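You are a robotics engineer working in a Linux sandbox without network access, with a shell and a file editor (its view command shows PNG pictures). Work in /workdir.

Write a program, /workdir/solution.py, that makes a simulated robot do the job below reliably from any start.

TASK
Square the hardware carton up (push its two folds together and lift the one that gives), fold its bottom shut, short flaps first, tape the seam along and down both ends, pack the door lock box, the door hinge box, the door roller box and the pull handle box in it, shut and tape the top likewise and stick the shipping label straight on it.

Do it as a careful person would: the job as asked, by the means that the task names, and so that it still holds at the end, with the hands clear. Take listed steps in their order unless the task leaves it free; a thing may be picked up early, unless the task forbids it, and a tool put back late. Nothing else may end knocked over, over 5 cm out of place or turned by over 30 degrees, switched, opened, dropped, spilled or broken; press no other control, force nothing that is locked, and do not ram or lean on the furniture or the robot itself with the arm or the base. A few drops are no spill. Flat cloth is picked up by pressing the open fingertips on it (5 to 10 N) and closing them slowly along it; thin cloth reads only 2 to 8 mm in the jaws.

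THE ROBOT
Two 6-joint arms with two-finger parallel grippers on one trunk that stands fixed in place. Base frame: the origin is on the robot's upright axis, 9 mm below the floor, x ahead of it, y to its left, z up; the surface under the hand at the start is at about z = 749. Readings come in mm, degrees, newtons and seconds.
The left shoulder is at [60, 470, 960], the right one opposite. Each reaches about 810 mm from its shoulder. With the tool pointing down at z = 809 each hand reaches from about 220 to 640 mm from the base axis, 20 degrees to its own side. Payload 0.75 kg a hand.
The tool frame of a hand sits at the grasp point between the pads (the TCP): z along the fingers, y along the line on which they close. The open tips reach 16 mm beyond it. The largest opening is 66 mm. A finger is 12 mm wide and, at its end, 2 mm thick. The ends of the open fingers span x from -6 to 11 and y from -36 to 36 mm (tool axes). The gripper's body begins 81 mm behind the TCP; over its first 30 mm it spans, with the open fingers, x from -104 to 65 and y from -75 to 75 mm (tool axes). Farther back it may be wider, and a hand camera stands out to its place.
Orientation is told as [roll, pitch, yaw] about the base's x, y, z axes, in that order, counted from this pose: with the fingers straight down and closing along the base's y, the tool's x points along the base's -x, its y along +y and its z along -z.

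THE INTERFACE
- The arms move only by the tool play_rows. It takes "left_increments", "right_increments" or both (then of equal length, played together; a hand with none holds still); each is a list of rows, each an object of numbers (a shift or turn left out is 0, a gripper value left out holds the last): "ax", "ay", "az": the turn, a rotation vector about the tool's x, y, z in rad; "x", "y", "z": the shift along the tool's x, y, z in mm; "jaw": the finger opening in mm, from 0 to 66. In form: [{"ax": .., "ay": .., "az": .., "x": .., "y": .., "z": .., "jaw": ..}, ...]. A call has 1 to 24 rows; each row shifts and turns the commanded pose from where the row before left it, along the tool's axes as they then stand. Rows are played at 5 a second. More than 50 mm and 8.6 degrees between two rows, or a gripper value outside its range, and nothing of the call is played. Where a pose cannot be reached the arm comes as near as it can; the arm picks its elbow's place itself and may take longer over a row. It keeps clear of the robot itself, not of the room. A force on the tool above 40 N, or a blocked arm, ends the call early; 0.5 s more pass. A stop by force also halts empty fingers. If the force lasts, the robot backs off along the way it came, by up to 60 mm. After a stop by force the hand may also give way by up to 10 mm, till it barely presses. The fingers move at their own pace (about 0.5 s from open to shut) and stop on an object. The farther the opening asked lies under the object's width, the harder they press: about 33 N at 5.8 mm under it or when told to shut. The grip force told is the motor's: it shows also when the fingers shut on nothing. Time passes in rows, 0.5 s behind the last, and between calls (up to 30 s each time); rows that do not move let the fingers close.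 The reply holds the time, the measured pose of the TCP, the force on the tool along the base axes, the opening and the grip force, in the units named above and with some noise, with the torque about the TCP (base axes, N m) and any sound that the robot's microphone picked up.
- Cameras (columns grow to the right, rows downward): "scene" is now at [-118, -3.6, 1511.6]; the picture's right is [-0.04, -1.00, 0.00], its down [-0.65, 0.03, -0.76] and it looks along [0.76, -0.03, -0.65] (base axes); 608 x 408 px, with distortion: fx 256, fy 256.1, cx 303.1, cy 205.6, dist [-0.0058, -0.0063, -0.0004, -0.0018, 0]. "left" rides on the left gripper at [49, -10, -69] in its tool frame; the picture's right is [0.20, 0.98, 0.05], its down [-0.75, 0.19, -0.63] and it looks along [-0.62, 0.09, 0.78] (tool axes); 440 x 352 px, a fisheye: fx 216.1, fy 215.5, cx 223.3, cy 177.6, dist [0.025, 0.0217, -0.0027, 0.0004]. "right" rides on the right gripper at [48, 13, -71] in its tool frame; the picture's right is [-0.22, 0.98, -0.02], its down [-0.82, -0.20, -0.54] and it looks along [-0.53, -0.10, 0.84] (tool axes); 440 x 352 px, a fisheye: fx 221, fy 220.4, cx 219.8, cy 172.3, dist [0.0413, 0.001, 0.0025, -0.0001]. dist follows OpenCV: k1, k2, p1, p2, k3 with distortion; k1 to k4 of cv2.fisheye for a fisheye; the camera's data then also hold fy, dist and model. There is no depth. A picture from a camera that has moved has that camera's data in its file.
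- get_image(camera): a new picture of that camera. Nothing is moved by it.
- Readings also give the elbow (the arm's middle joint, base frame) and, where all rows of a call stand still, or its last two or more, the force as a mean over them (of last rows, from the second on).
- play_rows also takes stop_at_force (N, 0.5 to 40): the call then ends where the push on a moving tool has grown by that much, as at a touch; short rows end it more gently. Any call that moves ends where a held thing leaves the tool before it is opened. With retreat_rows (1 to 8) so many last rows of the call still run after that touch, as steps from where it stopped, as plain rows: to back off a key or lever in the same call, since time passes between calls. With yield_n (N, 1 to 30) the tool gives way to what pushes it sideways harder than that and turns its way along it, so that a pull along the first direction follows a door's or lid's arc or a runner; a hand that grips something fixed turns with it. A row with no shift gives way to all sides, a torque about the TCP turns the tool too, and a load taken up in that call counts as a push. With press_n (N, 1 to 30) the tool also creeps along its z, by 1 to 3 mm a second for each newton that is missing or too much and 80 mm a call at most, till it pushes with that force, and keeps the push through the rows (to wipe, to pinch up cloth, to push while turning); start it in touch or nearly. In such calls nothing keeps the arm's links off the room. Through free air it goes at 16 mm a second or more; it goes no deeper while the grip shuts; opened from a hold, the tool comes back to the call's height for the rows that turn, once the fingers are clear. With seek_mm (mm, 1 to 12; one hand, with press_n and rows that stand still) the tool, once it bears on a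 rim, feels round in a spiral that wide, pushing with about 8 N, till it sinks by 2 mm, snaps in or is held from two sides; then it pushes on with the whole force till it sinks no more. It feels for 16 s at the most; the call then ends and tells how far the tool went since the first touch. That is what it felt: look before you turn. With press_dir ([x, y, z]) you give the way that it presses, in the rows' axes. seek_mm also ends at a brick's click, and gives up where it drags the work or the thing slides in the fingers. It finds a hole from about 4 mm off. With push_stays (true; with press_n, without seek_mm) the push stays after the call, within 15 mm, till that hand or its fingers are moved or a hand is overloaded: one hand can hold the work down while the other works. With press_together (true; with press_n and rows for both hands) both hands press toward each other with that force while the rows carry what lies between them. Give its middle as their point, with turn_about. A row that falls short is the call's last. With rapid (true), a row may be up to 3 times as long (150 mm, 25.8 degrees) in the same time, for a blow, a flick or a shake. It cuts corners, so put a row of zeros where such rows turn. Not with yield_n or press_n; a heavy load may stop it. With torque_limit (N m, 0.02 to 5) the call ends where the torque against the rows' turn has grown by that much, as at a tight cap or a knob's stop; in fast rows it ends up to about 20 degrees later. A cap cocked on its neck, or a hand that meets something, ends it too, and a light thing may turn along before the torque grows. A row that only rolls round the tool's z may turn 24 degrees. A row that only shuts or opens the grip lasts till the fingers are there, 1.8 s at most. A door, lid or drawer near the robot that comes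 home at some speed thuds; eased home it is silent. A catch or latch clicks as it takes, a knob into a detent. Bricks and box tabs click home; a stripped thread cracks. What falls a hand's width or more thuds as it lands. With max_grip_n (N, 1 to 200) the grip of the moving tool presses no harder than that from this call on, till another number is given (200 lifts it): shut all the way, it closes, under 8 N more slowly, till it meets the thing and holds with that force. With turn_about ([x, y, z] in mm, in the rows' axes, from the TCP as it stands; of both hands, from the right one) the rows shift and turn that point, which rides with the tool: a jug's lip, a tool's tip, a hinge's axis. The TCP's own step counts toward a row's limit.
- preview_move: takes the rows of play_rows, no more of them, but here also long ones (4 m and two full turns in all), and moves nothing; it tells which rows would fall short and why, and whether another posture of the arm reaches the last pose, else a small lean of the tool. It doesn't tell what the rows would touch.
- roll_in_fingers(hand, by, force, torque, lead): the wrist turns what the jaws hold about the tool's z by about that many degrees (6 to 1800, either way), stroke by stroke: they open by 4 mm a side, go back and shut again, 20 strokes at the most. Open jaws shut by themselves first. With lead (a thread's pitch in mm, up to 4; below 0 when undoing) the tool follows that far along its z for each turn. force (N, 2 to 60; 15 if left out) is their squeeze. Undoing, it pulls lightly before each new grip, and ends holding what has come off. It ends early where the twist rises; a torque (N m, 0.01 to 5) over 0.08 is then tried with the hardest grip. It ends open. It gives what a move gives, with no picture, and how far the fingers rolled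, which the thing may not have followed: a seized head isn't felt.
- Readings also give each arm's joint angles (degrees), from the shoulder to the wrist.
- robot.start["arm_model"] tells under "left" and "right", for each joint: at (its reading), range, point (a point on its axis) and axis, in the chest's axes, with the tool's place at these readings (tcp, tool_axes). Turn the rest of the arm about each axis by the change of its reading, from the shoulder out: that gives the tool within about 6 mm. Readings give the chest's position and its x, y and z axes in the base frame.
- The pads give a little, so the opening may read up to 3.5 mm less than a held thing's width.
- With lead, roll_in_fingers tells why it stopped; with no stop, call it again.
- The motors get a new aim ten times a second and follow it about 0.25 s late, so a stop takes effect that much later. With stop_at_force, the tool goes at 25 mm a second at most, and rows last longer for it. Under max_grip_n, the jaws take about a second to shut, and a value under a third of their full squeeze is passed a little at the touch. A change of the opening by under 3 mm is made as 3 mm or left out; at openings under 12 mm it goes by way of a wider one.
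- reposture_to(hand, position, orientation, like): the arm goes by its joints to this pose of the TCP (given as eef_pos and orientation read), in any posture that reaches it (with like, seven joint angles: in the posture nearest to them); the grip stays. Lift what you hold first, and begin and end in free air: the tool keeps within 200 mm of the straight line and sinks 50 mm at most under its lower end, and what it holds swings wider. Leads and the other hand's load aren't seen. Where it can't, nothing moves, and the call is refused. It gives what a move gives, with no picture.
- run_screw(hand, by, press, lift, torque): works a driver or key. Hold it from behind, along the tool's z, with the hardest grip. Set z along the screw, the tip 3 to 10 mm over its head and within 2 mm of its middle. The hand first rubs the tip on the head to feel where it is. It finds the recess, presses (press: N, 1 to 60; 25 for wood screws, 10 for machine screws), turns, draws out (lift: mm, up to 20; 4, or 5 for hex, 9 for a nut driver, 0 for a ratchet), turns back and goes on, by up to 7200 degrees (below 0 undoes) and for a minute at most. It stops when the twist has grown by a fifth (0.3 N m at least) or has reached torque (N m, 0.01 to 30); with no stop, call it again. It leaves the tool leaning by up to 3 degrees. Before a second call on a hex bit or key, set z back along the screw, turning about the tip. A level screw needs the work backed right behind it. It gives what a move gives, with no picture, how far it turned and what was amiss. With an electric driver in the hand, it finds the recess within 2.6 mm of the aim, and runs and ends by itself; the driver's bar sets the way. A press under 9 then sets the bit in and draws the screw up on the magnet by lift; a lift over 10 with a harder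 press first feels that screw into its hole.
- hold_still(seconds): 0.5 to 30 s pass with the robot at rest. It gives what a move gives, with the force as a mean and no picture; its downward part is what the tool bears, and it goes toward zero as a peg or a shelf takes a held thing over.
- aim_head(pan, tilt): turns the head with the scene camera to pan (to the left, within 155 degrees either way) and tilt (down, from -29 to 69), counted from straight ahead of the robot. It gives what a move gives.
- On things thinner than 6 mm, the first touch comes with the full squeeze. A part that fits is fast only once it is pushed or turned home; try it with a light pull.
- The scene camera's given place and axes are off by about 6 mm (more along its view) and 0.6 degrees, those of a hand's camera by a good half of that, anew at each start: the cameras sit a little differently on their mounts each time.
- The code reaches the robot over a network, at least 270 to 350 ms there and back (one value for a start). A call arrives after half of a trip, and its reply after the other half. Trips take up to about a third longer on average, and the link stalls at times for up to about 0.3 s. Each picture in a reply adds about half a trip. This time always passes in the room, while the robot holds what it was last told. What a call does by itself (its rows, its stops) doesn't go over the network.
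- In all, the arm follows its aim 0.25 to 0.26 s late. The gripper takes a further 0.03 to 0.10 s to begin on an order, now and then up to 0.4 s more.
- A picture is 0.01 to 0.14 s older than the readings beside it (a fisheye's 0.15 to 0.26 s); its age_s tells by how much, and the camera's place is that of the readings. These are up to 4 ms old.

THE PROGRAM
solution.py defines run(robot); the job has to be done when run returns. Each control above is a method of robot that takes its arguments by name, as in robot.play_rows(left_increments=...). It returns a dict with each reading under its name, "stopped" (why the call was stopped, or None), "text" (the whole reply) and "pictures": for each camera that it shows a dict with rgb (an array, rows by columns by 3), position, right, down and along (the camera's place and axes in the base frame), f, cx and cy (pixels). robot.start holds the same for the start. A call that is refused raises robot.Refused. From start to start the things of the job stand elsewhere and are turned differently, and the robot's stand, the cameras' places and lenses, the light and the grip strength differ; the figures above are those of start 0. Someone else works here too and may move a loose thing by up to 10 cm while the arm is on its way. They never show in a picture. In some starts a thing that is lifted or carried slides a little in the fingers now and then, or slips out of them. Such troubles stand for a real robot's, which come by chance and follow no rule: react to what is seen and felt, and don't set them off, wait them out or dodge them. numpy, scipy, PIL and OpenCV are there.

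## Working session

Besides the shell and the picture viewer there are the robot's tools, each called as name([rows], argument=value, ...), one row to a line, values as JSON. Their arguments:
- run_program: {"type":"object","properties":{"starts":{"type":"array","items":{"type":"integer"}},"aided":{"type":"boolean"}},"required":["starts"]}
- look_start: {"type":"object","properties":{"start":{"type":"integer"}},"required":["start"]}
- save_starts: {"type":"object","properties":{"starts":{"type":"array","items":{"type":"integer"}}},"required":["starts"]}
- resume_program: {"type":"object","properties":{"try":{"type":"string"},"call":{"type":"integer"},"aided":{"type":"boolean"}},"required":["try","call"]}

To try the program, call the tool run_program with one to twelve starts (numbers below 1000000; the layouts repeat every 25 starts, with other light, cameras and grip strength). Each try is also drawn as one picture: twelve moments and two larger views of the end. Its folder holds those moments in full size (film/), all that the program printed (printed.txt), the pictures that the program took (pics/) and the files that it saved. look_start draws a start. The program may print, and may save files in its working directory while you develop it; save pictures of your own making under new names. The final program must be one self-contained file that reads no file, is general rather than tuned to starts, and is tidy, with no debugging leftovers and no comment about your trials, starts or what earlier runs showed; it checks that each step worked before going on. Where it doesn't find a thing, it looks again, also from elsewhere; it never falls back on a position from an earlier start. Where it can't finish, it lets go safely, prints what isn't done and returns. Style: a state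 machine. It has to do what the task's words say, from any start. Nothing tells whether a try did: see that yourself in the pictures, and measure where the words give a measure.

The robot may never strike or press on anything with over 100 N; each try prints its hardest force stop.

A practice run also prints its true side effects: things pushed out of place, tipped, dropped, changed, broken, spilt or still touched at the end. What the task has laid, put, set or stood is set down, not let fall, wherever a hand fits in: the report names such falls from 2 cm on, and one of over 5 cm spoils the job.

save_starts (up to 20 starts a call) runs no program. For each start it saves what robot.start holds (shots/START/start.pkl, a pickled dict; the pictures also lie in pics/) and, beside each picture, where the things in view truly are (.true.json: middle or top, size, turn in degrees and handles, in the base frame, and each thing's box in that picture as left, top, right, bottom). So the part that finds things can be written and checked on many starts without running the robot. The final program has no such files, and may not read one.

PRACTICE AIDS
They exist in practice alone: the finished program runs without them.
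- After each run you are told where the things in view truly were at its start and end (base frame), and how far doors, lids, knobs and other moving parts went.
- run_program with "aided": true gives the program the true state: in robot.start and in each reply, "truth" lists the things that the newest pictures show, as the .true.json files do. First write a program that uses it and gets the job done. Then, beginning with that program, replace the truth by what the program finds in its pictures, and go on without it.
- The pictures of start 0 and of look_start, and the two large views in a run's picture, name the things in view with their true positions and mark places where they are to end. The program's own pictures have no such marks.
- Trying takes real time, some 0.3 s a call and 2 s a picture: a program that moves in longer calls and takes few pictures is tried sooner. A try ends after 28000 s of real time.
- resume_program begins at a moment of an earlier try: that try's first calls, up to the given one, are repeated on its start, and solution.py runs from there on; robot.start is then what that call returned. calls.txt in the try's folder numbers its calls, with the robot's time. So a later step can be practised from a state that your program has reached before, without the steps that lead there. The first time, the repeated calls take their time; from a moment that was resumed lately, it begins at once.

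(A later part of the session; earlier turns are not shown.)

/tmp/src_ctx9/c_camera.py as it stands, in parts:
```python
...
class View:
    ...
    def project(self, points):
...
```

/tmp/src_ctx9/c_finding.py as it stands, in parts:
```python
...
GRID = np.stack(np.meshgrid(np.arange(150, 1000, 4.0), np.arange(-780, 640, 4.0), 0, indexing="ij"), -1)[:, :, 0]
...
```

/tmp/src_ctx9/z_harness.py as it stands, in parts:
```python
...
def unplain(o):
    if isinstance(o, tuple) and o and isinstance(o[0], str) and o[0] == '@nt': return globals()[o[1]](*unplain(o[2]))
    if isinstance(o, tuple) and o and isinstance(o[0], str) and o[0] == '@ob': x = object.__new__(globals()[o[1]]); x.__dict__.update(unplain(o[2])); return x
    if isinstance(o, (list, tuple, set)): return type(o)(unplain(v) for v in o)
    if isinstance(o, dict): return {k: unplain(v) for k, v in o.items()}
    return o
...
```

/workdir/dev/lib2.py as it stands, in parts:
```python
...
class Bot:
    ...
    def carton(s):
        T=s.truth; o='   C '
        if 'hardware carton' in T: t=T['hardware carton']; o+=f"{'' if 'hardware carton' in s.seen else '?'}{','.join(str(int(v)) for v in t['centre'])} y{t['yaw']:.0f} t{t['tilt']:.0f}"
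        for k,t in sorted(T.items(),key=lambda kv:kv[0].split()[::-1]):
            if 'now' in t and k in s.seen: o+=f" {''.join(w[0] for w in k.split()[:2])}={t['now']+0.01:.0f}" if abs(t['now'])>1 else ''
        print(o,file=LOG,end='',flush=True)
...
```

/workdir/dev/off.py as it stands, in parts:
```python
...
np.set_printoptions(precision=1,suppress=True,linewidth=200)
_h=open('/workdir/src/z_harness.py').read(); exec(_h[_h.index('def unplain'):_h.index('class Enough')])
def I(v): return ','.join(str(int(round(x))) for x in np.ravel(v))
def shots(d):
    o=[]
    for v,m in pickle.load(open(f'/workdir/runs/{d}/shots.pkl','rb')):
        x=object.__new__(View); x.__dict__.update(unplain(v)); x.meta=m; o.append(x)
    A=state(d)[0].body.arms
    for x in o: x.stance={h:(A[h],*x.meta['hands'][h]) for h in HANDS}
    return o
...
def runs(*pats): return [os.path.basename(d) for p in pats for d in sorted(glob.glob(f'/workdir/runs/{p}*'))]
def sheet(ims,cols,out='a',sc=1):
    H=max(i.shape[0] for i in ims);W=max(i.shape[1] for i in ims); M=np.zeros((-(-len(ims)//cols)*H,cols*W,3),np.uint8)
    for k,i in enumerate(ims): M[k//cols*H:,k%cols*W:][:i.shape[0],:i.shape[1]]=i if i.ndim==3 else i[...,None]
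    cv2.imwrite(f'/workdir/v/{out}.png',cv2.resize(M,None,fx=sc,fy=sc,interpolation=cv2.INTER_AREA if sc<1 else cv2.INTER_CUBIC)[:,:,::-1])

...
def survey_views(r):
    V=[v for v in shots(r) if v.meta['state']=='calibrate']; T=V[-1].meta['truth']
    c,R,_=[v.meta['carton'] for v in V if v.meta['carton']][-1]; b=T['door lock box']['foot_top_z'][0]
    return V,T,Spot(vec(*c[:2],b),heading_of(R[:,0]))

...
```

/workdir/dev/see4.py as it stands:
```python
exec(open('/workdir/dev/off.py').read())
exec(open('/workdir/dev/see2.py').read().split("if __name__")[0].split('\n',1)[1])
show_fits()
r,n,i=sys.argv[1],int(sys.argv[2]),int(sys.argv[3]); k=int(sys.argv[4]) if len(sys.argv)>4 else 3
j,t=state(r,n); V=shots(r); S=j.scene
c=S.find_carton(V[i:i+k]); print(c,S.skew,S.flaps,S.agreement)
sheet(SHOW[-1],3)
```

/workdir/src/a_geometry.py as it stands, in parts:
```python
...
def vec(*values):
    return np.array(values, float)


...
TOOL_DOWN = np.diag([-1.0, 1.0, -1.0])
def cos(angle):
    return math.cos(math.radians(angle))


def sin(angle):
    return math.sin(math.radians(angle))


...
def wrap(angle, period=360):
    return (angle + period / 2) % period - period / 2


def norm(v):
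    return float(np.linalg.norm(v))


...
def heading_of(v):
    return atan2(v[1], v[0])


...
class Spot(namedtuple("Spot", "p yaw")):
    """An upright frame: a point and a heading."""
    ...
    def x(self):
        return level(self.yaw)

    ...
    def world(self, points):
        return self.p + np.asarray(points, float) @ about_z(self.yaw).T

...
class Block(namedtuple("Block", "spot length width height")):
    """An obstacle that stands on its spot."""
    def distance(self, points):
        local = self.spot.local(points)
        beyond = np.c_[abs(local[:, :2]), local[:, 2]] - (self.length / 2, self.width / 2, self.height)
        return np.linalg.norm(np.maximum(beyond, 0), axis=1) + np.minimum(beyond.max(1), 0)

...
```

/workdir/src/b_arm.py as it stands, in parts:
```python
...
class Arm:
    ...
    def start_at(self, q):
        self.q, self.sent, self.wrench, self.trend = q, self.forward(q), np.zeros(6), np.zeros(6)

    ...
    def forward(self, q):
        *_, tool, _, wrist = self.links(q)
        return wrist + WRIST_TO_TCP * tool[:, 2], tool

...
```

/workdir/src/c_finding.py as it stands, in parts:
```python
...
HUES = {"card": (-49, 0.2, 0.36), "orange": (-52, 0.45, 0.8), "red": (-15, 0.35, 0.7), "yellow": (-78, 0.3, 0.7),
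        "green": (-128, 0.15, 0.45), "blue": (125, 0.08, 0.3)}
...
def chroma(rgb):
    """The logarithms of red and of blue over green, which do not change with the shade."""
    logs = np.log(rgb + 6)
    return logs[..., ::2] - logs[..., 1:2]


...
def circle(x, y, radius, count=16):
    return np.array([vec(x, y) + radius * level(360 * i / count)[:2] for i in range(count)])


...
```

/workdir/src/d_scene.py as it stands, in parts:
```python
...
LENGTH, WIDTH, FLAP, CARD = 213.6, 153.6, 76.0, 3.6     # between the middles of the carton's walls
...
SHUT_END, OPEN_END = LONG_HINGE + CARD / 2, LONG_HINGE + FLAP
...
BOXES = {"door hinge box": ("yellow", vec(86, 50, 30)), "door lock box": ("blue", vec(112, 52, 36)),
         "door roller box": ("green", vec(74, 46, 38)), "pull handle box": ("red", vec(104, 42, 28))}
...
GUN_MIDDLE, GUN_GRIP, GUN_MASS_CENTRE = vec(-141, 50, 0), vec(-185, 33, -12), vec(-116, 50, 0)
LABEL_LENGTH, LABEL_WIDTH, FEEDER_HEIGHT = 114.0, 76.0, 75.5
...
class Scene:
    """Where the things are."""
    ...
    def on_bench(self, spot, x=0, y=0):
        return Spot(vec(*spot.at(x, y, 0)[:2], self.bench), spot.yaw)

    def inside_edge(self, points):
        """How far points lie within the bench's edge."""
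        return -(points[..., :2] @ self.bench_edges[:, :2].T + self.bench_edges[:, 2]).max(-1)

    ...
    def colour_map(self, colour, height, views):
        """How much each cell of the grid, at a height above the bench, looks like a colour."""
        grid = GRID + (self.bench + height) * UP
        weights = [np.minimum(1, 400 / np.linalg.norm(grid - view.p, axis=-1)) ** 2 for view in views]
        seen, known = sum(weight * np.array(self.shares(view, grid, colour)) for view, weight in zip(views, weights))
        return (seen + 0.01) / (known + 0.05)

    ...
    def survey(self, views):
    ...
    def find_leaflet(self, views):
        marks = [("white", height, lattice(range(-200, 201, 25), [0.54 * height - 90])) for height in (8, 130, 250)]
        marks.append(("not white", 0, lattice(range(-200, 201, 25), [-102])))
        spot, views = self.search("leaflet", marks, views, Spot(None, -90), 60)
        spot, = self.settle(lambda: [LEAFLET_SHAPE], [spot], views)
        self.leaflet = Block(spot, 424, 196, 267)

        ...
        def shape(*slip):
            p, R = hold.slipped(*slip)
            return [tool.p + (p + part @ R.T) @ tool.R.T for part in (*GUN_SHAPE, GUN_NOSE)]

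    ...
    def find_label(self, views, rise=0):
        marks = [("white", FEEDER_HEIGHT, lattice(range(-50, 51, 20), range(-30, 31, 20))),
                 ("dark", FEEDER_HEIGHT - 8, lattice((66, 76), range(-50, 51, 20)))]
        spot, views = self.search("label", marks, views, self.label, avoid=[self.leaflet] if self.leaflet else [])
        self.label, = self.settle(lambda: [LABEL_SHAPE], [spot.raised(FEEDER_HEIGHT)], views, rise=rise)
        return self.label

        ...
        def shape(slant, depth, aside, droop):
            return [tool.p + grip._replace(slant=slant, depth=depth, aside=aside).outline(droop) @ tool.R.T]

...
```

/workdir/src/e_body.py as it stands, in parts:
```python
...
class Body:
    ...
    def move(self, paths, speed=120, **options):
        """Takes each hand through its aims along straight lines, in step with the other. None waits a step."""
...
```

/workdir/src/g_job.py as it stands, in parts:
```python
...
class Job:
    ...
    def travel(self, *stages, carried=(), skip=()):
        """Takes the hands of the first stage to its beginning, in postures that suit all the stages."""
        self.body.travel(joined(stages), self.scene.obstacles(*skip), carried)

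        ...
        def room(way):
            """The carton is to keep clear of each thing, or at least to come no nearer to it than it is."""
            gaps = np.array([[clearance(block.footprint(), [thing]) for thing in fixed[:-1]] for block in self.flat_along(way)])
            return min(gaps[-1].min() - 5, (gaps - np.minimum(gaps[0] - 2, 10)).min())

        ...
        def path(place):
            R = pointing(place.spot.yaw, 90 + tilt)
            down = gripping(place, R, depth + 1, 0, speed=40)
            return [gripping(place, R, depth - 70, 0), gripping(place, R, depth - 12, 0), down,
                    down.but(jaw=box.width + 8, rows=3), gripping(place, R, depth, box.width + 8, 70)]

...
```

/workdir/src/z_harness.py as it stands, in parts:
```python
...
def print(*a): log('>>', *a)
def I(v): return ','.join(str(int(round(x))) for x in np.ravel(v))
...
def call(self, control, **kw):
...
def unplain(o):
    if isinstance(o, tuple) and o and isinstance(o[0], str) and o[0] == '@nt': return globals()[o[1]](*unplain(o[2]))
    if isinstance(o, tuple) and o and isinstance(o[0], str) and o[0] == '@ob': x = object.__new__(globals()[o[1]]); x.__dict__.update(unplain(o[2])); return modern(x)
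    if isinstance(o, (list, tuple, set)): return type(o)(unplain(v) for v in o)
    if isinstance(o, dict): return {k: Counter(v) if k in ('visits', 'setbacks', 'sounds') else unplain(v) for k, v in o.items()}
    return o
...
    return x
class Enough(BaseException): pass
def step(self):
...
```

```bash
cd /workdir && ./ed src/c_finding.py <<'E'
        tint = np.median(chroma(rgb) - chroma(self.bench), axis=0)
        self.hues[colour] = heading_of(tint), 0.38 * norm(tint), 0.62 * norm(tint)
=>
        if len(rgb) > 50:
            tint = np.median(chroma(rgb) - chroma(self.bench), axis=0)
            self.hues[colour] = heading_of(tint), 0.38 * norm(tint), 0.62 * norm(tint)
E
python3 - <<'E'
import re
p='/workdir/src/z_harness.py'; s=open(p).read()
s=s.replace("""x.__dict__.update(unplain(o[2])); return x
""","""x.__dict__.update(unplain(o[2])); return modern(x)
""")
s=s.replace("class Enough(BaseException): pass","""def modern(x):
    if 'bench_colours' in x.__dict__:
        x.palettes = {c: object.__new__(Palette) for c in x.bench_colours}
        for c, b in x.__dict__.pop('bench_colours').items(): x.palettes[c].bench, x.palettes[c].hues = b, {**HUES, 'card': (-53, .25, .42)}
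    return x
class Enough(BaseException): pass""")
open(p,'w').write(s)
E
sed -i 's/; print(S.bench_colours)//' dev/see4.py; rm -f /tmp/sc_*.pkl
cat > dev/see1.py <<'E'
"""survey regression"""
exec(open('/workdir/dev/off.py').read())
def err(s,p,yaw,per=360): return f"{I(s.p[:2]-p[:2])},{wrap(s.yaw-yaw,per):.0f}°"
_bm=best_match; SC=[]
def best_match(*a): r=_bm(*a); SC.append(int(100*r[2])); return r
for r in runs(*sys.argv[1:]):
    if not os.path.exists(f'/workdir/runs/{r}/shots.pkl'): continue
    V,T,F=survey_views(r); s=Scene(); SC.clear(); t0=time.time()
    try: s.survey(V)
    except Setback as e: print(r,e,SC); continue
    o=f"{r[9:]:>3} z{s.bench-F.p[2]:+.1f} F{err(s.flat,F.p,F.yaw)}"
    t=T['red tape gun']; o+=' G'+err(Spot(s.gun.world(GUN_MIDDLE),s.gun.yaw),t['centre'],t['yaw'])
    t=T['shipping label']; o+=' L'+err(s.label,t['centre'],t['yaw']+90)
    for k in BOXES: t=T[k]; o+=f" {k.split()[1][:2]}{err(s.boxes[k].spot,t['centre'],t['yaw'],180)}"
    print(o,I(SC),' '.join(f"{p.hues['card'][0]:.0f}/{p.hues['card'][2]/.62:.2f}" for p in s.palettes.values()),f'{time.time()-t0:.0f}s',flush=True)
E
python3 dev/see1.py 117 109
```

```text
 52 z+5.3 F-2,2,0° G-1,2,-0° L259,855,172° hi0,-2,0° lo-4,0,-0° ro0,-1,0° ha-2,0,-1° 95,95,75,95,94,93,93,81,87,75 -56/0.59 -51/0.68 -55/0.76 9s
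 57 z+1.7 F-2,2,1° G3,-2,0° L0,-1,0° hi0,0,0° lo0,-2,1° ro2,-2,-0° ha0,-1,0° 87,92,75,96,96,84,87,71,87,85 -56/0.63 -55/0.56 -62/0.72 8s
 61 z+0.7 F1,3,-0° G2,2,-0° L-1,1,-0° hi2,1,0° lo-1,2,-0° ro0,2,1° ha2,1,0° 96,96,85,98,97,92,79,82,86,79 -57/0.63 -57/0.67 -54/0.68 8s
 63 z+1.0 F1,3,-0° G-1,0,0° L0,0,0° hi1,2,-0° lo0,1,0° ro0,1,-0° ha0,1,-0° 89,94,81,98,97,95,87,77,86,75 -55/0.61 -61/0.65 -57/0.65 8s
 66 z+1.0 F1,2,0° G1,1,0° L1,1,-1° hi0,-2,0° lo2,3,-1° ro1,-2,1° ha1,-4,0° 91,96,86,96,94,79,89,74,85,79 -56/0.69 -60/0.68 -53/0.84 8s
 20 z+0.2 F-1,0,1° G-1,-1,0° L0,-1,-0° hi-1,0,0° lo1,-1,-0° ro-2,-1,-1° ha1,-2,-0° 86,86,70,96,94,92,67,66,81,73 -66/0.75 -68/0.83 -64/0.70 8s
 21 z+1.5 F-1,0,0° G0,1,1° L0,1,0° hi0,0,-0° lo0,0,-0° ro0,0,0° ha0,-1,1° 94,95,75,95,92,95,87,84,93,85 -56/0.64 -58/0.71 -58/0.77 9s
 22 z+0.4 F0,3,0° G2,0,0° L0,-1,0° hi1,1,1° lo2,0,-1° ro0,2,0° ha1,0,0° 96,96,76,92,92,90,89,65,82,83 -46/0.54 -51/0.63 -44/0.59 9s
 23 z+1.4 F2,2,0° G2,-1,1° L1,0,-0° hi0,0,-1° lo-2,1,-0° ro0,0,-1° ha3,-1,-1° 90,93,74,96,92,95,88,79,83,84 -61/0.88 -57/0.74 -62/0.94 9s
 24 z+1.6 F0,1,0° G-1,-1,0° L0,0,-0° hi0,0,0° lo0,2,-0° ro0,0,-0° ha1,2,-1° 94,96,76,94,92,89,90,75,82,79 -53/0.81 -45/0.66 -52/0.79 8s
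 25 z+0.6 F-2,0,-0° G-1,-1,1° L0,-1,-0° hi0,-2,-1° lo-1,0,-0° ro-1,0,-0° ha-4,0,1° 92,97,83,95,93,94,81,78,75,88 -57/0.60 -60/0.69 -57/0.76 8s
 26 z+0.4 F0,-1,1° G-1,-1,-1° L-1,-1,0° hi2,0,-0° lo2,-2,-1° ro1,-1,0° ha-1,-1,-1° 93,94,79,96,93,91,95,75,85,86 -55/0.73 -59/0.77 -53/0.79 8s
 29 z+0.5 F0,2,0° G-1,1,0° L0,1,-0° hi-1,-1,0° lo-4,-1,-1° ro1,2,1° ha0,0,-0° 94,96,68,96,95,94,80,79,68,81 -44/0.64 -45/0.64 -47/0.65 8s
```

```bash
cd /workdir && ./rg 117_start63 76 96 260; ./rg 117_start59 284 294 260
```

```text
--- 117_start63
#76 |l 329,426,774 g39.4 [handle 329,425,774 y-134 t0]
#77 |l 327,426,832 [handle 327,426,763 y-134 t0] (sl37) {box 0,1 1°}
== make_room @79 t=137
#80 |l 612,110,824 e-1,0,4 f-13,7,1 (sl39) {box 1,2 -0°}
#83 |l 648,85,771 e1,-2,7 f-14,10,4 g52.1
#84 |l 629,98,825 e1,-3,0 f16,-10,-7 g49.6 [hinge 631,97,816 y-82 t10]
#85 |l 584,35,892 e2,-2,-2 f14,-8,-7 g49.6 [hinge 586,29,885 y-62 t29]
== make_room @88 t=154
#89 |l 581,61,921 e245,-211,81 dq153 f12,-10,-6 g49.6 <<left hand out of reach, approached as far as the arm can: row 2 (row 2: the arm can't take that pose from this posture; short by 5.0 mm and 2.0 degree>> [hinge 583,54,913 y-48 t32]
#90 |l 585,60,947 e4,-1,26 dq11 g49.3 [hinge 585,54,932 y-44 t15]
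#91 |l 583,59,987 e1,-2,35 g49.3 [hinge 584,54,973 y-44 t15]
#92 |l 560,75,1052 e-2,-1,34 f9,-11,-2 g49.3 [hinge 562,71,1037 y-44 t15]
#93 |l 530,98,1096 e-5,0,31 f11,-7,0 g49.3 [hinge 532,93,1081 y-44 t14] [hinge 531,93,1063 y-44 t16]
== make_room @95 t=164
#96 |l 332,285,834 g49.0 [hinge 330,278,821 y38 t47]
--- 117_start59
#284 |l 317,5,801 g47.4 [roller 317,4,796 y149 t6]
#285 |l 334,32,957 [roller 319,1,792 y149 t4]
== pack @285 t=640
== fold_short_flaps @285 t=640
#286 |l 266,160,964 |r 270,-129,961 (slr120) {carton 4,0 0° s0 20,2,8,-20}
#290 |l 248,85,900 |r 488,-36,900 e-2,3,8 f-13,-7,4 C 371,20,785 y155 w87 lt=-36 [lock 360,67,759 y-24 t0] [hinge 333,2,756 y157 t4] [roller 333,3,792 y154 t4] [handle 361,68,793 y-24 t0] (slr123) {carton 3,3 1° s0 10,20,-23,-16}
#294 |l 279,71,833 e4,0,1 |r 464,6,818 e-3,6,10 f-13,-12,14 C 394,19,785 y158 w87 lt=-25 [lock 381,65,759 y-21 t0] [hinge 358,-2,756 y160 t4] [roller 357,0,792 y157 t4] [handle 382,66,793 y-21 t0]
```

```bash
cd /workdir && grep -h ">>\s\|== end\|{label" runs/117_start52/log.txt | cut -c1-300 | head; sed -n '/^#85 /,/^== make_room @88/p' runs/117_start63/log.txt | cut -c1-700; cat > /tmp/a.py <<'E'
exec(open('/workdir/dev/off.py').read())
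V,T,F=survey_views('117_start52'); s=Scene(); s.survey(V); print(s.label, T['shipping label']['centre'])
ims=[]
for v in V:
    if ((s.label.p-v.p)@v.R[:,2])>50:
        u=v.project(s.label.p[None])[0]
        if 20<u[0]<v.rgb.shape[1]-20 and 20<u[1]<300:
            im=v.rgb.copy(); cv2.circle(im,tuple(u.astype(int).tolist()),14,(255,0,255),1); ims.append(im)
sheet(ims[-3:],3,sc=0.75)
E
python3 /tmp/a.py
```

```text
 #46 |l 332,528,1103 |r 332,-529,1101  (lr24)  (s26)  {label 258,849 -7°}  {label 259,855 -8°}  {flat -2,2 0°}  {gun -1,1 -0°}  {box 0,-2 0°}  {box -4,0 -0°}  {box 0,-1 0°}  {box -2,0 -1°}
 #197 |l 333,-11,922 e3,0,-3 f-10,8,17 |r 472,-51,1073 e-5,1,0 f-6,-11,-10 g23.2  <<heard: rip>>  G126,13,158 a39 R120,0,16
 #198 |r 425,-27,1124 f12,14,3 g21.8  <<heard: rip>>  G126,30,157 a39 R95,5,67
 #199 |l 333,-12,922 e3,-1,-3 f-4,5,17 |r 376,-11,1119 e1,-4,-4 f7,9,7 g21.8  <<heard: rip, rip>>  C 353,-9,867 y-24 w87  G125,31,158 a39 R54,-1,65
 #201 |l 374,46,920 e1,0,-4 f3,0,14 |r 223,59,1125 f-1,-14,-11 g21.8  <<heard: rip, rip, rip, rip>>  G124,31,157 a39 R-105,4,72
 #208 |r 181,85,1063 e50,-13,-1 g22.6  <<heard: snap>>  G121,49,151 a39 R-66,-13,66
 #209 |r 169,91,1033 e45,-11,16 g22.0  <<heard: rip>>  G126,25,153 a40 R-56,-10,66
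 #210 |r 283,32,1195 f-8,-13,-15 g21.8  <<heard: rip, rip, snap>>  G127,33,157 a39 R-149,1,147
 >> No one strip covers the seam and both ends; taping again.
 #261 |l 338,-14,922 e3,1,-3 f-12,8,17 |r 479,-50,1074 e-3,2,-1 f-7,-13,-11 g22.9  <<heard: rip>>  G126,13,156 a39 R121,-1,19
Spot(p=array([826. , 551.2, 820.8]), yaw=np.float64(171.21999999999997)) [567.0, -304.0, 815.0]
```

View /workdir/v/a.png

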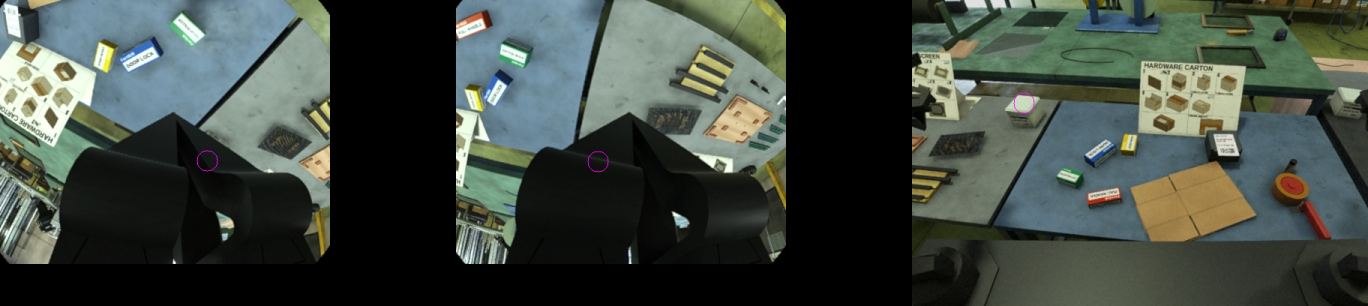

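```bash
cd /workdir && ./ed d <<'E'
        free = math.prod(block.distance(GRID.reshape(-1, 3)).reshape(GRID.shape[:2]) >= 0 for block in avoid)
=>
        free = self.inside_edge(GRID) > -20
        for block in avoid:
            free &= block.distance(GRID.reshape(-1, 3)).reshape(free.shape) >= 0
====
        for _ in range(2):
            self.bench = self.find_label(views, rise=5).p[2] - FEEDER_HEIGHT
...
        self.find_leaflet(views)
=>
        for _ in range(2):
            self.find_bench_edges(views)
            self.find_leaflet(views)
            self.bench = self.find_label(views, rise=5).p[2] - FEEDER_HEIGHT
====
    def find_flat(self, views):
=>
    def find_bench_edges(self, views):
        bare = cv2.erode((self.colour_map("bench", 0, views) > 0.6).astype(np.uint8), np.ones((5, 5)))
        _, areas = cv2.connectedComponents(bare)
        ahead = areas[(bare > 0) & (abs(GRID[..., 0] - 520) < 200) & (abs(GRID[..., 1]) < 430)]
        self.bench_edges = ConvexHull(GRID[np.isin(areas, ahead), :2]).equations

    def find_flat(self, views):
E
python3 dev/see1.py 117 107 104 2>&1 | tail -22; grep -n "make_room: rep" runs/117_start63/log.txt | cut -c1-900; sed -n '84,90p' runs/117_start63/calls.txt | cut -c1-400
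```

```text
 52 z+1.2 F-2,1,0° G-1,0,0° L0,1,-0° hi-2,0,1° lo-2,-1,-0° ro0,-1,0° ha-2,-1,-1° 75,95,75,94,94,93,94,94,85,86,77 -56/0.58 -51/0.67 -55/0.76 11s
 57 z+1.7 F-1,2,1° G3,-2,0° L0,-1,0° hi0,0,0° lo0,-2,1° ro2,-2,-0° ha0,-1,0° 77,87,75,92,85,84,84,87,71,87,85 -56/0.63 -55/0.56 -62/0.72 10s
 61 z+0.7 F1,3,-0° G2,2,-0° L-1,1,-0° hi2,1,0° lo-1,2,-0° ro0,2,1° ha2,1,0° 85,96,85,96,98,97,92,79,82,86,79 -57/0.63 -57/0.67 -54/0.68 11s
 63 z+1.0 F1,3,-0° G-1,0,0° L0,0,0° hi1,2,-0° lo0,1,0° ro0,1,-0° ha0,1,-0° 80,89,81,94,98,97,95,87,77,86,75 -55/0.61 -61/0.65 -57/0.65 12s
 66 z+1.0 F1,2,0° G1,1,0° L1,1,-1° hi0,-2,0° lo2,3,-1° ro1,-2,1° ha1,-4,0° 84,91,86,96,94,92,79,89,74,85,79 -56/0.69 -60/0.68 -53/0.84 12s
Traceback (most recent call last):
  File "/workdir/dev/see1.py", line 8, in <module>
    V,T,F=survey_views(r); s=Scene(); SC.clear(); t0=time.time()
          ~~~~~~~~~~~~^^^
  File "<string>", line 91, in survey_views
IndexError: list index out of range
46: >> Setback in make_room: reposture_to was refused: it found no way there; nothing moved
84 150.1 s play_rows
85 152.3 s play_rows
86 154.1 s reposture_to
87 155.8 s play_rows
88 157.3 s play_rows
89 158.6 s play_rows
90 160.4 s play_rows
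```

```bash
cd /workdir && ./ed e <<'E'
    def anchor(self, hand):
...
    def pose(self, hand):
=>
    def reposture(self, hand, q, pose):
        orientation = Rotation.from_matrix(pose[1] @ TOOL_DOWN).as_euler("xyz", degrees=True)
        self.call("reposture_to", hand=hand, position=pose[0].tolist(), orientation=orientation.tolist(),
                  like=np.insert(q * self.arms[hand].signs, 2, 0).tolist())

    def anchor(self, hand):
        """Rows are relative. In free air, this makes the robot's command equal to the one reckoned here."""
        self.reposture(hand, self.arms[hand].q, self.arms[hand].sent)

    def pose(self, hand):
====
                self.arms[hand].start_at(way.pop(0))
                self.anchor(hand)
=>
                self.reposture(hand, way[0], self.arms[hand].forward(way[0]))
                self.arms[hand].start_at(way.pop(0))
====
        """A clear way to the first aim, ending in the posture that suits the aims after it."""
=>
        """A clear way to the first aim, slower where it is narrow, that ends in the posture which suits the aims after it."""
====
        return best_way
=>
        return [q for a, b in zip([arm.q, *best_way], best_way)
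                for q in np.linspace(a, b, 2 + sum(min(room(a), room(b)) < narrow for narrow in (50, 25)))[1:]]
E
./ed d <<'E'
    def carton_block(self):
        if self.carton:
            rise = SHUT_END + FLAP * cos(min(90, *map(abs, self.flaps)))
            spread = -2 * FLAP * sin(min(0, *self.flaps[1::2]))
            return Block(self.on_bench(self.carton), LENGTH + 10, WIDTH + 10 + spread, self.carton.p[2] - self.bench + rise)
=>
    def flare(self):
        """How far the edges of the short flaps, and those of the long ones, stand out beyond the walls."""
        return vec(*(-FLAP * sin(min(0, *self.flaps[first::2])) for first in (0, 1)))

    def carton_block(self):
        if self.carton:
            rise = SHUT_END + FLAP * cos(min(90, *map(abs, self.flaps)))
            return Block(self.on_bench(self.carton), *(2 * self.flare() + (LENGTH + 10, WIDTH + 10)), self.carton.p[2] - self.bench + rise)
E
./ed f <<'E'
def shutting_short_flap(carton, hand):
=>
def shutting_short_flap(carton, hand, flare=0):
====
for out, up in ((26, 20), (14, -48), (0, -48)))
=>
for out, up in ((26 + flare, 20), (14, -48), (0, -48)))
====
    return ({hand: [on_flap(0, 0, 26, 20), on_flap(0, 0, 14), *fold],
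=>
    return ({hand: [on_flap(0, 0, 26 + flare, 20), on_flap(0, 0, 14 + flare / 2), *fold],
E
./ed g <<'E'
        self.travel(*shutting_short_flap(carton, hand))
=>
        flare = scene.flare()[0]
        self.travel(*shutting_short_flap(carton, hand, flare))
====
        fold, ease = shutting_short_flap(scene.carton, hand)
=>
        fold, ease = shutting_short_flap(scene.carton, hand, flare)
====
        if max(scene.flaps[1::2]) < -17:
=>
        if max(scene.flaps[1::2]) < -17 or self.spreadings == 2:
====
            self.body.move(leave, 60)
            scene.flaps[1::2] = -25, -25
=>
            self.body.move(leave, 60)
            scene.flaps[1::2] = -25, -25
            self.spreadings += 1
====
        self.overbend, self.strip_is_whole = 135, False
=>
        self.overbend, self.spreadings, self.strip_is_whole = 135, 0, False
E
./mk && timeout 500 python3 dev/dl.py 2,7,11,13
```

```text
2 380,-5 -32 ['480,-30,-98'] slide3 park3 pack4 (40, 46, 90) 0 {} [] 14s
7 360,-5 -28 ['470,-30,-104'] slide1 park1 pack4 (25, 38, 90) 0 {'stand_up': [2, 10, 6]} [] 7s
11 380,-20 -35 ['490,15,-92'] slide1 park2 pack4 (25, 38, 90) 0 {} [] 13s
13 380,-20 -32 ['470,-60,-104'] slide1 park3 pack4 (25, 38, 90) 0 {'square': [0, 6, 7], 'stand_up': [2, 11, 6], 'put_gun_back': [0, 9, 49]} [] 8s
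```

run_program(starts=[52,57,59,63,64,69], aided=true)

```text
start 52: the program ran to its end; ended at 1108 s after 468 calls; force stops 0; side effects: none; picture: runs/121_start52/film.png
truly, at the start (base frame, mm): hardware carton middle [334.0, -81.0, 742.0], turned -70.0 degrees; door lock box middle [576.0, 182.0, 759.0], turned 140.0 degrees; hardware carton inside top [292.0, -96.0, 819.0], turned -70.0 degrees; door hinge box middle [625.0, 70.0, 756.0], turned -6.0 degrees; door roller box middle [448.0, 276.0, 761.0], turned -110.0 degrees; pull handle box middle [367.0, 143.0, 755.0], turned 104.0 degrees; shipping label middle [567.0, -304.0, 815.0], turned -91.0 degrees; hardware carton back wall middle [385.0, -222.0, 751.0], turned to 178.0 degrees (shut 90.0, open 0.0); hardware carton back bottom flap middle [302.0, -252.0, 751.0], turned to 0.0 degrees (shut 90.0, open 0.0); hardware carton back top flap middle [469.0, -191.0, 751.0], turned to 0.0 degrees (shut 90.0, open 0.0); hardware carton left wall middle [324.0, -53.0, 748.0], turned to 2.0 degrees (shut 90.0, open 0.0); hardware carton front bottom flap middle [250.0, -111.0, 742.0], turned to 0.0 degrees (shut 90.0, open 0.0); hardware carton front top flap middle [417.0, -51.0, 742.0], turned to 0.0 degrees (shut 90.0, open 0.0); hardware carton left bottom flap middle [244.0, -82.0, 748.0], turned to 0.0 degrees (shut 90.0, open 0.0); hardware carton left top flap middle [403.0, -24.0, 748.0], turned to 0.0 degrees (shut 90.0, open 0.0); label feeder middle [593.0, -304.0, 778.0], turned -91.0 degrees
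truly, at the end (base frame, mm): hardware carton middle [350.0, -84.0, 792.0], turned 145.0 degrees; shipping label middle [375.0, -44.0, 845.0], turned -124.0 degrees; red tape gun middle [363.0, -511.0, 769.0], turned 4.0 degrees; label feeder middle [593.0, -304.0, 778.0], turned -91.0 degrees; hardware carton front top flap middle [372.0, -52.0, 843.0], turned to 90.3 degrees (shut 90.0, open 0.0); hardware carton left top flap middle [447.0, -59.0, 839.0], turned to 90.0 degrees (shut 90.0, open 0.0); hardware carton left wall middle [479.0, -79.0, 792.0], turned to 87.6 degrees (shut 90.0, open 0.0); hardware carton right top flap middle [335.0, 22.0, 839.0], turned to 90.0 degrees (shut 90.0, open 0.0)
truly, parts that move: hardware carton back wall turns from 90 (shut) to 0 (open) degrees: 178 at the start, 45 to 178 on the way, 92.4 at the end; hardware carton back bottom flap turns from 90 (shut) to 0 (open) degrees: 0 at the start, -1.4 to 90.3 on the way, 90 at the end; hardware carton back top flap turns from 90 (shut) to 0 (open) degrees: 0 at the start, -49.7 to 90.3 on the way, 90.2 at the end; hardware carton left wall turns from 90 (shut) to 0 (open) degrees: 2 at the start, 2 to 135 on the way, 87.6 at the end; hardware carton front bottom flap turns from 90 (shut) to 0 (open) degrees: 0 at the start, 0 to 90.3 on the way, 90 at the end; hardware carton front top flap turns from 90 (shut) to 0 (open) degrees: 0 at the start, -51.9 to 90.3 on the way, 90.3 at the end; hardware carton left bottom flap turns from 90 (shut) to 0 (open) degrees: 0 at the start, 0 to 106.8 on the way, 89.7 at the end; hardware carton left top flap turns from 90 (shut) to 0 (open) degrees: 0 at the start, 0 to 145 on the way, 90 at the end

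start 57: the program ran to its end; ended at 107 s after 71 calls; force stops 0; side effects: none; picture: runs/121_start57/film.png
truly, at the start (base frame, mm): door lock box middle [693.0, 240.0, 769.0], turned 177.0 degrees; hardware carton inside top [354.0, 15.0, 828.0], turned -87.0 degrees; door hinge box middle [576.0, 241.0, 765.0], turned 81.0 degrees; door roller box middle [345.0, 280.0, 770.0], turned -104.0 degrees; pull handle box middle [482.0, 303.0, 764.0], turned 116.0 degrees; shipping label middle [639.0, -331.0, 825.0], turned -88.0 degrees; hardware carton back wall middle [406.0, -132.0, 760.0], turned to 178.0 degrees (shut 90.0, open 0.0); hardware carton back bottom flap middle [317.0, -136.0, 760.0], turned to 0.0 degrees (shut 90.0, open 0.0); hardware carton back top flap middle [494.0, -128.0, 760.0], turned to 0.0 degrees (shut 90.0, open 0.0); hardware carton front bottom flap middle [310.0, 13.0, 751.0], turned to 0.0 degrees (shut 90.0, open 0.0); hardware carton left wall middle [397.0, 48.0, 758.0], turned to 2.0 degrees (shut 90.0, open 0.0); hardware carton front top flap middle [487.0, 22.0, 751.0], turned to 0.0 degrees (shut 90.0, open 0.0); hardware carton left bottom flap middle [312.0, 44.0, 758.0], turned to 0.0 degrees (shut 90.0, open 0.0); hardware carton left top flap middle [482.0, 52.0, 758.0], turned to 0.0 degrees (shut 90.0, open 0.0); label feeder middle [665.0, -330.0, 787.0], turned -88.0 degrees; red tape gun middle [588.0, -495.0, 779.0], turned 12.0 degrees
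truly, at the end (base frame, mm): door lock box middle [758.0, 236.0, 769.0], turned 177.0 degrees; hardware carton inside top [354.0, 15.0, 828.0], turned -87.0 degrees; door hinge box middle [576.0, 241.0, 765.0], turned 81.0 degrees; door roller box middle [345.0, 280.0, 770.0], turned -104.0 degrees; pull handle box middle [482.0, 303.0, 764.0], turned 116.0 degrees; shipping label middle [639.0, -331.0, 825.0], turned -88.0 degrees; red tape gun middle [588.0, -495.0, 779.0], turned 12.0 degrees; hardware carton right bottom flap middle [322.0, -166.0, 754.0], turned to -0.0 degrees (shut 90.0, open 0.0); hardware carton right wall middle [407.0, -163.0, 754.0], turned to 2.0 degrees (shut 90.0, open 0.0); hardware carton back bottom flap middle [317.0, -136.0, 760.0], turned to 0.0 degrees (shut 90.0, open 0.0); hardware carton back wall middle [406.0, -132.0, 760.0], turned to 178.0 degrees (shut 90.0, open 0.0); hardware carton right top flap middle [492.0, -158.0, 754.0], turned to -0.0 degrees (shut 90.0, open 0.0); label feeder middle [665.0, -330.0, 787.0], turned -88.0 degrees; hardware carton back top flap middle [494.0, -128.0, 760.0], turned to 0.0 degrees (shut 90.0, open 0.0)
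truly, parts that move: hardware carton back wall turns from 90 (shut) to 0 (open) degrees: 178 at the start, 178 to 178 on the way, 178 at the end; hardware carton back bottom flap turns from 90 (shut) to 0 (open) degrees: 0 at the start, 0 to 0 on the way, 0 at the end; hardware carton back top flap turns from 90 (shut) to 0 (open) degrees: 0 at the start, 0 to 0 on the way, 0 at the end; hardware carton front bottom flap turns from 90 (shut) to 0 (open) degrees: 0 at the start, 0 to 0 on the way, 0 at the end; hardware carton left wall turns from 90 (shut) to 0 (open) degrees: 2 at the start, 2 to 2 on the way, 2 at the end; hardware carton front top flap turns from 90 (shut) to 0 (open) degrees: 0 at the start, 0 to 0 on the way, 0 at the end; hardware carton left bottom flap turns from 90 (shut) to 0 (open) degrees: 0 at the start, 0 to 0 on the way, 0 at the end; hardware carton left top flap turns from 90 (shut) to 0 (open) degrees: 0 at the start, 0 to 0 on the way, 0 at the end

start 59: the program ran to its end; ended at 216 s after 122 calls; force stops 0; side effects: none; picture: runs/121_start59/film.png
truly, at the start (base frame, mm): hardware carton middle [482.0, 33.0, 735.0], turned -101.0 degrees; door lock box middle [600.0, 368.0, 752.0], turned -75.0 degrees; hardware carton inside top [438.0, 41.0, 811.0], turned -101.0 degrees; door hinge box middle [379.0, 249.0, 749.0], turned -155.0 degrees; door roller box middle [252.0, 121.0, 753.0], turned 102.0 degrees; pull handle box middle [374.0, 407.0, 748.0], turned -94.0 degrees; shipping label middle [374.0, -277.0, 808.0], turned -106.0 degrees; hardware carton back bottom flap middle [365.0, -97.0, 744.0], turned to 0.0 degrees (shut 90.0, open 0.0); hardware carton back wall middle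 [452.0, -114.0, 744.0], turned to 178.0 degrees (shut 90.0, open 0.0); hardware carton front bottom flap middle [394.0, 50.0, 735.0], turned to 0.0 degrees (shut 90.0, open 0.0); hardware carton left bottom flap middle [404.0, 79.0, 741.0], turned to 0.0 degrees (shut 90.0, open 0.0); hardware carton left wall middle [487.0, 62.0, 741.0], turned to 2.0 degrees (shut 90.0, open 0.0); label feeder middle [399.0, -284.0, 770.0], turned -106.0 degrees; hardware carton back top flap middle [539.0, -132.0, 744.0], turned to 0.0 degrees (shut 90.0, open 0.0); hardware carton front top flap middle [569.0, 15.0, 735.0], turned to 0.0 degrees (shut 90.0, open 0.0); hardware carton left top flap middle [571.0, 46.0, 741.0], turned to 0.0 degrees (shut 90.0, open 0.0)
truly, at the end (base frame, mm): door lock box middle [600.0, 368.0, 752.0], turned -75.0 degrees; hardware carton inside top [438.0, 41.0, 811.0], turned -101.0 degrees; door hinge box middle [468.0, 388.0, 749.0], turned 89.0 degrees; door roller box middle [539.0, 495.0, 753.0], turned -46.0 degrees; pull handle box middle [374.0, 407.0, 748.0], turned -94.0 degrees; shipping label middle [374.0, -277.0, 808.0], turned -106.0 degrees; red tape gun middle [416.0, -464.0, 762.0], turned 9.0 degrees; label feeder middle [399.0, -284.0, 770.0], turned -106.0 degrees; hardware carton right bottom flap middle [363.0, -127.0, 737.0], turned to -0.0 degrees (shut 90.0, open 0.0); hardware carton back bottom flap middle [365.0, -97.0, 744.0], turned to 0.0 degrees (shut 90.0, open 0.0); hardware carton back wall middle [452.0, -114.0, 744.0], turned to 178.0 degrees (shut 90.0, open 0.0); hardware carton back top flap middle [539.0, -132.0, 744.0], turned to 0.0 degrees (shut 90.0, open 0.0); hardware carton left bottom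 flap middle [404.0, 79.0, 741.0], turned to 0.0 degrees (shut 90.0, open 0.0)
truly, parts that move: hardware carton back bottom flap turns from 90 (shut) to 0 (open) degrees: 0 at the start, 0 to 0 on the way, 0 at the end; hardware carton back wall turns from 90 (shut) to 0 (open) degrees: 178 at the start, 178 to 178 on the way, 178 at the end; hardware carton front bottom flap turns from 90 (shut) to 0 (open) degrees: 0 at the start, 0 to 0 on the way, 0 at the end; hardware carton left bottom flap turns from 90 (shut) to 0 (open) degrees: 0 at the start, 0 to 0 on the way, 0 at the end; hardware carton left wall turns from 90 (shut) to 0 (open) degrees: 2 at the start, 2 to 2 on the way, 2 at the end; hardware carton back top flap turns from 90 (shut) to 0 (open) degrees: 0 at the start, 0 to 0 on the way, 0 at the end; hardware carton front top flap turns from 90 (shut) to 0 (open) degrees: 0 at the start, 0 to 0 on the way, 0 at the end; hardware carton left top flap turns from 90 (shut) to 0 (open) degrees: 0 at the start, 0 to 0 on the way, 0 at the end

start 63: the program ran to its end; ended at 206 s after 119 calls; force stops 0; side effects: none; picture: runs/121_start63/film.png
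truly, at the start (base frame, mm): door lock box middle [640.0, 269.0, 767.0], turned -22.0 degrees; hardware carton inside top [412.0, 33.0, 828.0], turned -99.0 degrees; door hinge box middle [646.0, 86.0, 764.0], turned -88.0 degrees; door roller box middle [470.0, 232.0, 768.0], turned -98.0 degrees; pull handle box middle [317.0, 213.0, 763.0], turned 124.0 degrees; shipping label middle [586.0, -340.0, 824.0], turned -86.0 degrees; hardware carton back bottom flap middle [345.0, -108.0, 760.0], turned to 0.0 degrees (shut 90.0, open 0.0); hardware carton back wall middle [432.0, -122.0, 760.0], turned to 178.0 degrees (shut 90.0, open 0.0); hardware carton front bottom flap middle [369.0, 40.0, 751.0], turned to 0.0 degrees (shut 90.0, open 0.0); hardware carton left bottom flap middle [378.0, 69.0, 758.0], turned to 0.0 degrees (shut 90.0, open 0.0); hardware carton left wall middle [461.0, 55.0, 758.0], turned to 2.0 degrees (shut 90.0, open 0.0); hardware carton back top flap middle [520.0, -137.0, 760.0], turned to 0.0 degrees (shut 90.0, open 0.0); hardware carton front top flap middle [544.0, 11.0, 751.0], turned to 0.0 degrees (shut 90.0, open 0.0); hardware carton left top flap middle [545.0, 41.0, 758.0], turned to 0.0 degrees (shut 90.0, open 0.0); label feeder middle [612.0, -338.0, 787.0], turned -86.0 degrees
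truly, at the end (base frame, mm): hardware carton middle [456.0, 25.0, 751.0], turned -99.0 degrees; door lock box middle [430.0, 353.0, 767.0], turned 0.0 degrees; hardware carton inside top [412.0, 33.0, 828.0], turned -99.0 degrees; door hinge box middle [706.0, 84.0, 764.0], turned -82.0 degrees; door roller box middle [574.0, 355.0, 768.0], turned 1.0 degrees; pull handle box middle [328.0, 426.0, 763.0], turned -134.0 degrees; shipping label middle [586.0, -340.0, 824.0], turned -86.0 degrees; red tape gun middle [497.0, -487.0, 778.0], turned -51.0 degrees; label feeder middle [612.0, -338.0, 787.0], turned -86.0 degrees; hardware carton right wall middle [427.0, -152.0, 754.0], turned to 2.0 degrees (shut 90.0, open 0.0); hardware carton right bottom flap middle [344.0, -138.0, 754.0], turned to -0.0 degrees (shut 90.0, open 0.0); hardware carton right top flap middle [511.0, -166.0, 754.0], turned to -0.0 degrees (shut 90.0, open 0.0); hardware carton back wall middle [432.0, -122.0, 760.0], turned to 178.0 degrees (shut 90.0, open 0.0); hardware carton back bottom flap middle [345.0, -108.0, 760.0], turned to 0.0 degrees (shut 90.0, open 0.0); hardware carton back top flap middle [520.0, -137.0, 760.0], turned to 0.0 degrees (shut 90.0, open 0.0); hardware carton left bottom flap middle [378.0, 69.0, 758.0], turned to 0.0 degrees (shut 90.0, open 0.0)
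truly, parts that move: hardware carton back bottom flap turns from 90 (shut) to 0 (open) degrees: 0 at the start, 0 to 0 on the way, 0 at the end; hardware carton back wall turns from 90 (shut) to 0 (open) degrees: 178 at the start, 178 to 178 on the way, 178 at the end; hardware carton front bottom flap turns from 90 (shut) to 0 (open) degrees: 0 at the start, 0 to 0 on the way, 0 at the end; hardware carton left bottom flap turns from 90 (shut) to 0 (open) degrees: 0 at the start, 0 to 0 on the way, 0 at the end; hardware carton left wall turns from 90 (shut) to 0 (open) degrees: 2 at the start, 2 to 2 on the way, 2 at the end; hardware carton back top flap turns from 90 (shut) to 0 (open) degrees: 0 at the start, 0 to 0 on the way, 0 at the end; hardware carton front top flap turns from 90 (shut) to 0 (open) degrees: 0 at the start, 0 to 0 on the way, 0 at the end; hardware carton left top flap turns from 90 (shut) to 0 (open) degrees: 0 at the start, 0 to 0 on the way, 0 at the end

start 64: the program ran to its end; ended at 940 s after 397 calls; force stops 0; side effects: none; picture: runs/121_start64/film.png
truly, at the start (base frame, mm): hardware carton middle [389.0, 129.0, 747.0], turned -86.0 degrees; door lock box middle [673.0, 380.0, 765.0], turned -101.0 degrees; hardware carton inside top [345.0, 126.0, 824.0], turned -86.0 degrees; door hinge box middle [380.0, 326.0, 762.0], turned 84.0 degrees; door roller box middle [310.0, 403.0, 766.0], turned -126.0 degrees; pull handle box middle [612.0, 161.0, 761.0], turned -146.0 degrees; shipping label middle [582.0, -216.0, 821.0], turned -84.0 degrees; hardware carton back bottom flap middle [312.0, -27.0, 757.0], turned to 0.0 degrees (shut 90.0, open 0.0); hardware carton back wall middle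 [400.0, -20.0, 757.0], turned to 178.0 degrees (shut 90.0, open 0.0); hardware carton back top flap middle [489.0, -14.0, 757.0], turned to 0.0 degrees (shut 90.0, open 0.0); hardware carton front bottom flap middle [301.0, 123.0, 747.0], turned to 0.0 degrees (shut 90.0, open 0.0); hardware carton left bottom flap middle [302.0, 153.0, 754.0], turned to 0.0 degrees (shut 90.0, open 0.0); hardware carton left wall middle [387.0, 159.0, 754.0], turned to 2.0 degrees (shut 90.0, open 0.0); hardware carton front top flap middle [478.0, 136.0, 747.0], turned to 0.0 degrees (shut 90.0, open 0.0); hardware carton left top flap middle [472.0, 165.0, 754.0], turned to 0.0 degrees (shut 90.0, open 0.0); label feeder middle [608.0, -213.0, 783.0], turned -84.0 degrees
truly, at the end (base frame, mm): hardware carton middle [334.0, -78.0, 798.0], turned 154.0 degrees; shipping label middle [352.0, -35.0, 851.0], turned -116.0 degrees; red tape gun middle [442.0, -423.0, 775.0], turned -17.0 degrees; label feeder middle [608.0, -213.0, 783.0], turned -84.0 degrees; hardware carton front top flap middle [351.0, -43.0, 849.0], turned to 90.3 degrees (shut 90.0, open 0.0); hardware carton back wall middle [396.0, 63.0, 798.0], turned to 92.4 degrees (shut 90.0, open 0.0); hardware carton left top flap middle [426.0, -39.0, 845.0], turned to 90.0 degrees (shut 90.0, open 0.0); hardware carton back top flap middle [380.0, 29.0, 849.0], turned to 90.2 degrees (shut 90.0, open 0.0); hardware carton right top flap middle [304.0, 24.0, 845.0], turned to 89.9 degrees (shut 90.0, open 0.0)
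truly, parts that move: hardware carton back bottom flap turns from 90 (shut) to 0 (open) degrees: 0 at the start, -0.8 to 90.3 on the way, 90.2 at the end; hardware carton back wall turns from 90 (shut) to 0 (open) degrees: 178 at the start, 45 to 178 on the way, 92.4 at the end; hardware carton back top flap turns from 90 (shut) to 0 (open) degrees: 0 at the start, -50.3 to 90.3 on the way, 90.2 at the end; hardware carton front bottom flap turns from 90 (shut) to 0 (open) degrees: 0 at the start, 0 to 90.3 on the way, 90 at the end; hardware carton left bottom flap turns from 90 (shut) to 0 (open) degrees: 0 at the start, 0 to 106 on the way, 89.7 at the end; hardware carton left wall turns from 90 (shut) to 0 (open) degrees: 2 at the start, 2 to 135 on the way, 87.6 at the end; hardware carton front top flap turns from 90 (shut) to 0 (open) degrees: 0 at the start, -50.6 to 90.3 on the way, 90.3 at the end; hardware carton left top flap turns from 90 (shut) to 0 (open) degrees: 0 at the start, 0 to 145.4 on the way, 90 at the end

start 69: the program ran to its end; ended at 945 s after 398 calls; force stops 0; side effects: none; picture: runs/121_start69/film.png
truly, at the start (base frame, mm): door lock box middle [630.0, 218.0, 762.0], turned -163.0 degrees; hardware carton inside top [455.0, 45.0, 823.0], turned -106.0 degrees; door hinge box middle [448.0, 242.0, 759.0], turned 114.0 degrees; door roller box middle [602.0, 334.0, 763.0], turned 137.0 degrees; pull handle box middle [491.0, 377.0, 758.0], turned -136.0 degrees; shipping label middle [565.0, -292.0, 819.0], turned -124.0 degrees; hardware carton back bottom flap middle [371.0, -87.0, 755.0], turned to 0.0 degrees (shut 90.0, open 0.0); hardware carton back wall middle [456.0, -112.0, 755.0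], turned to 178.0 degrees (shut 90.0, open 0.0); hardware carton front bottom flap middle [412.0, 57.0, 746.0], turned to 0.0 degrees (shut 90.0, open 0.0); hardware carton left bottom flap middle [424.0, 85.0, 753.0], turned to 0.0 degrees (shut 90.0, open 0.0); hardware carton back top flap middle [542.0, -136.0, 755.0], turned to 0.0 degrees (shut 90.0, open 0.0); hardware carton left wall middle [506.0, 61.0, 753.0], turned to 2.0 degrees (shut 90.0, open 0.0); hardware carton front top flap middle [583.0, 8.0, 746.0], turned to 0.0 degrees (shut 90.0, open 0.0); hardware carton left top flap middle [587.0, 38.0, 753.0], turned to 0.0 degrees (shut 90.0, open 0.0); label feeder middle [586.0, -307.0, 782.0], turned -124.0 degrees
truly, at the end (base frame, mm): hardware carton middle [365.0, -94.0, 797.0], turned 151.0 degrees; hardware carton inside top [403.0, -27.0, 752.0], turned 151.0 degrees; shipping label middle [390.0, -54.0, 849.0], turned -119.0 degrees; red tape gun middle [470.0, -504.0, 773.0], turned -52.0 degrees; label feeder middle [587.0, -307.0, 782.0], turned -124.0 degrees; hardware carton front top flap middle [384.0, -60.0, 847.0], turned to 90.2 degrees (shut 90.0, open 0.0); hardware carton left top flap middle [463.0, -60.0, 843.0], turned to 89.9 degrees (shut 90.0, open 0.0); hardware carton left wall middle [496.0, -79.0, 797.0], turned to 90.1 degrees (shut 90.0, open 0.0)
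truly, parts that move: hardware carton back bottom flap turns from 90 (shut) to 0 (open) degrees: 0 at the start, -0.2 to 90.3 on the way, 90 at the end; hardware carton back wall turns from 90 (shut) to 0 (open) degrees: 178 at the start, 45.2 to 178 on the way, 89.9 at the end; hardware carton front bottom flap turns from 90 (shut) to 0 (open) degrees: 0 at the start, -1 to 90.3 on the way, 90.2 at the end; hardware carton left bottom flap turns from 90 (shut) to 0 (open) degrees: 0 at the start, 0 to 106.6 on the way, 89.7 at the end; hardware carton back top flap turns from 90 (shut) to 0 (open) degrees: 0 at the start, -48.7 to 90.3 on the way, 90.2 at the end; hardware carton left wall turns from 90 (shut) to 0 (open) degrees: 2 at the start, 2 to 134.8 on the way, 90.1 at the end; hardware carton front top flap turns from 90 (shut) to 0 (open) degrees: 0 at the start, -51.4 to 90.3 on the way, 90.2 at the end; hardware carton left top flap turns from 90 (shut) to 0 (open) degrees: 0 at the start, 0 to 138.5 on the way, 89.9 at the end
```

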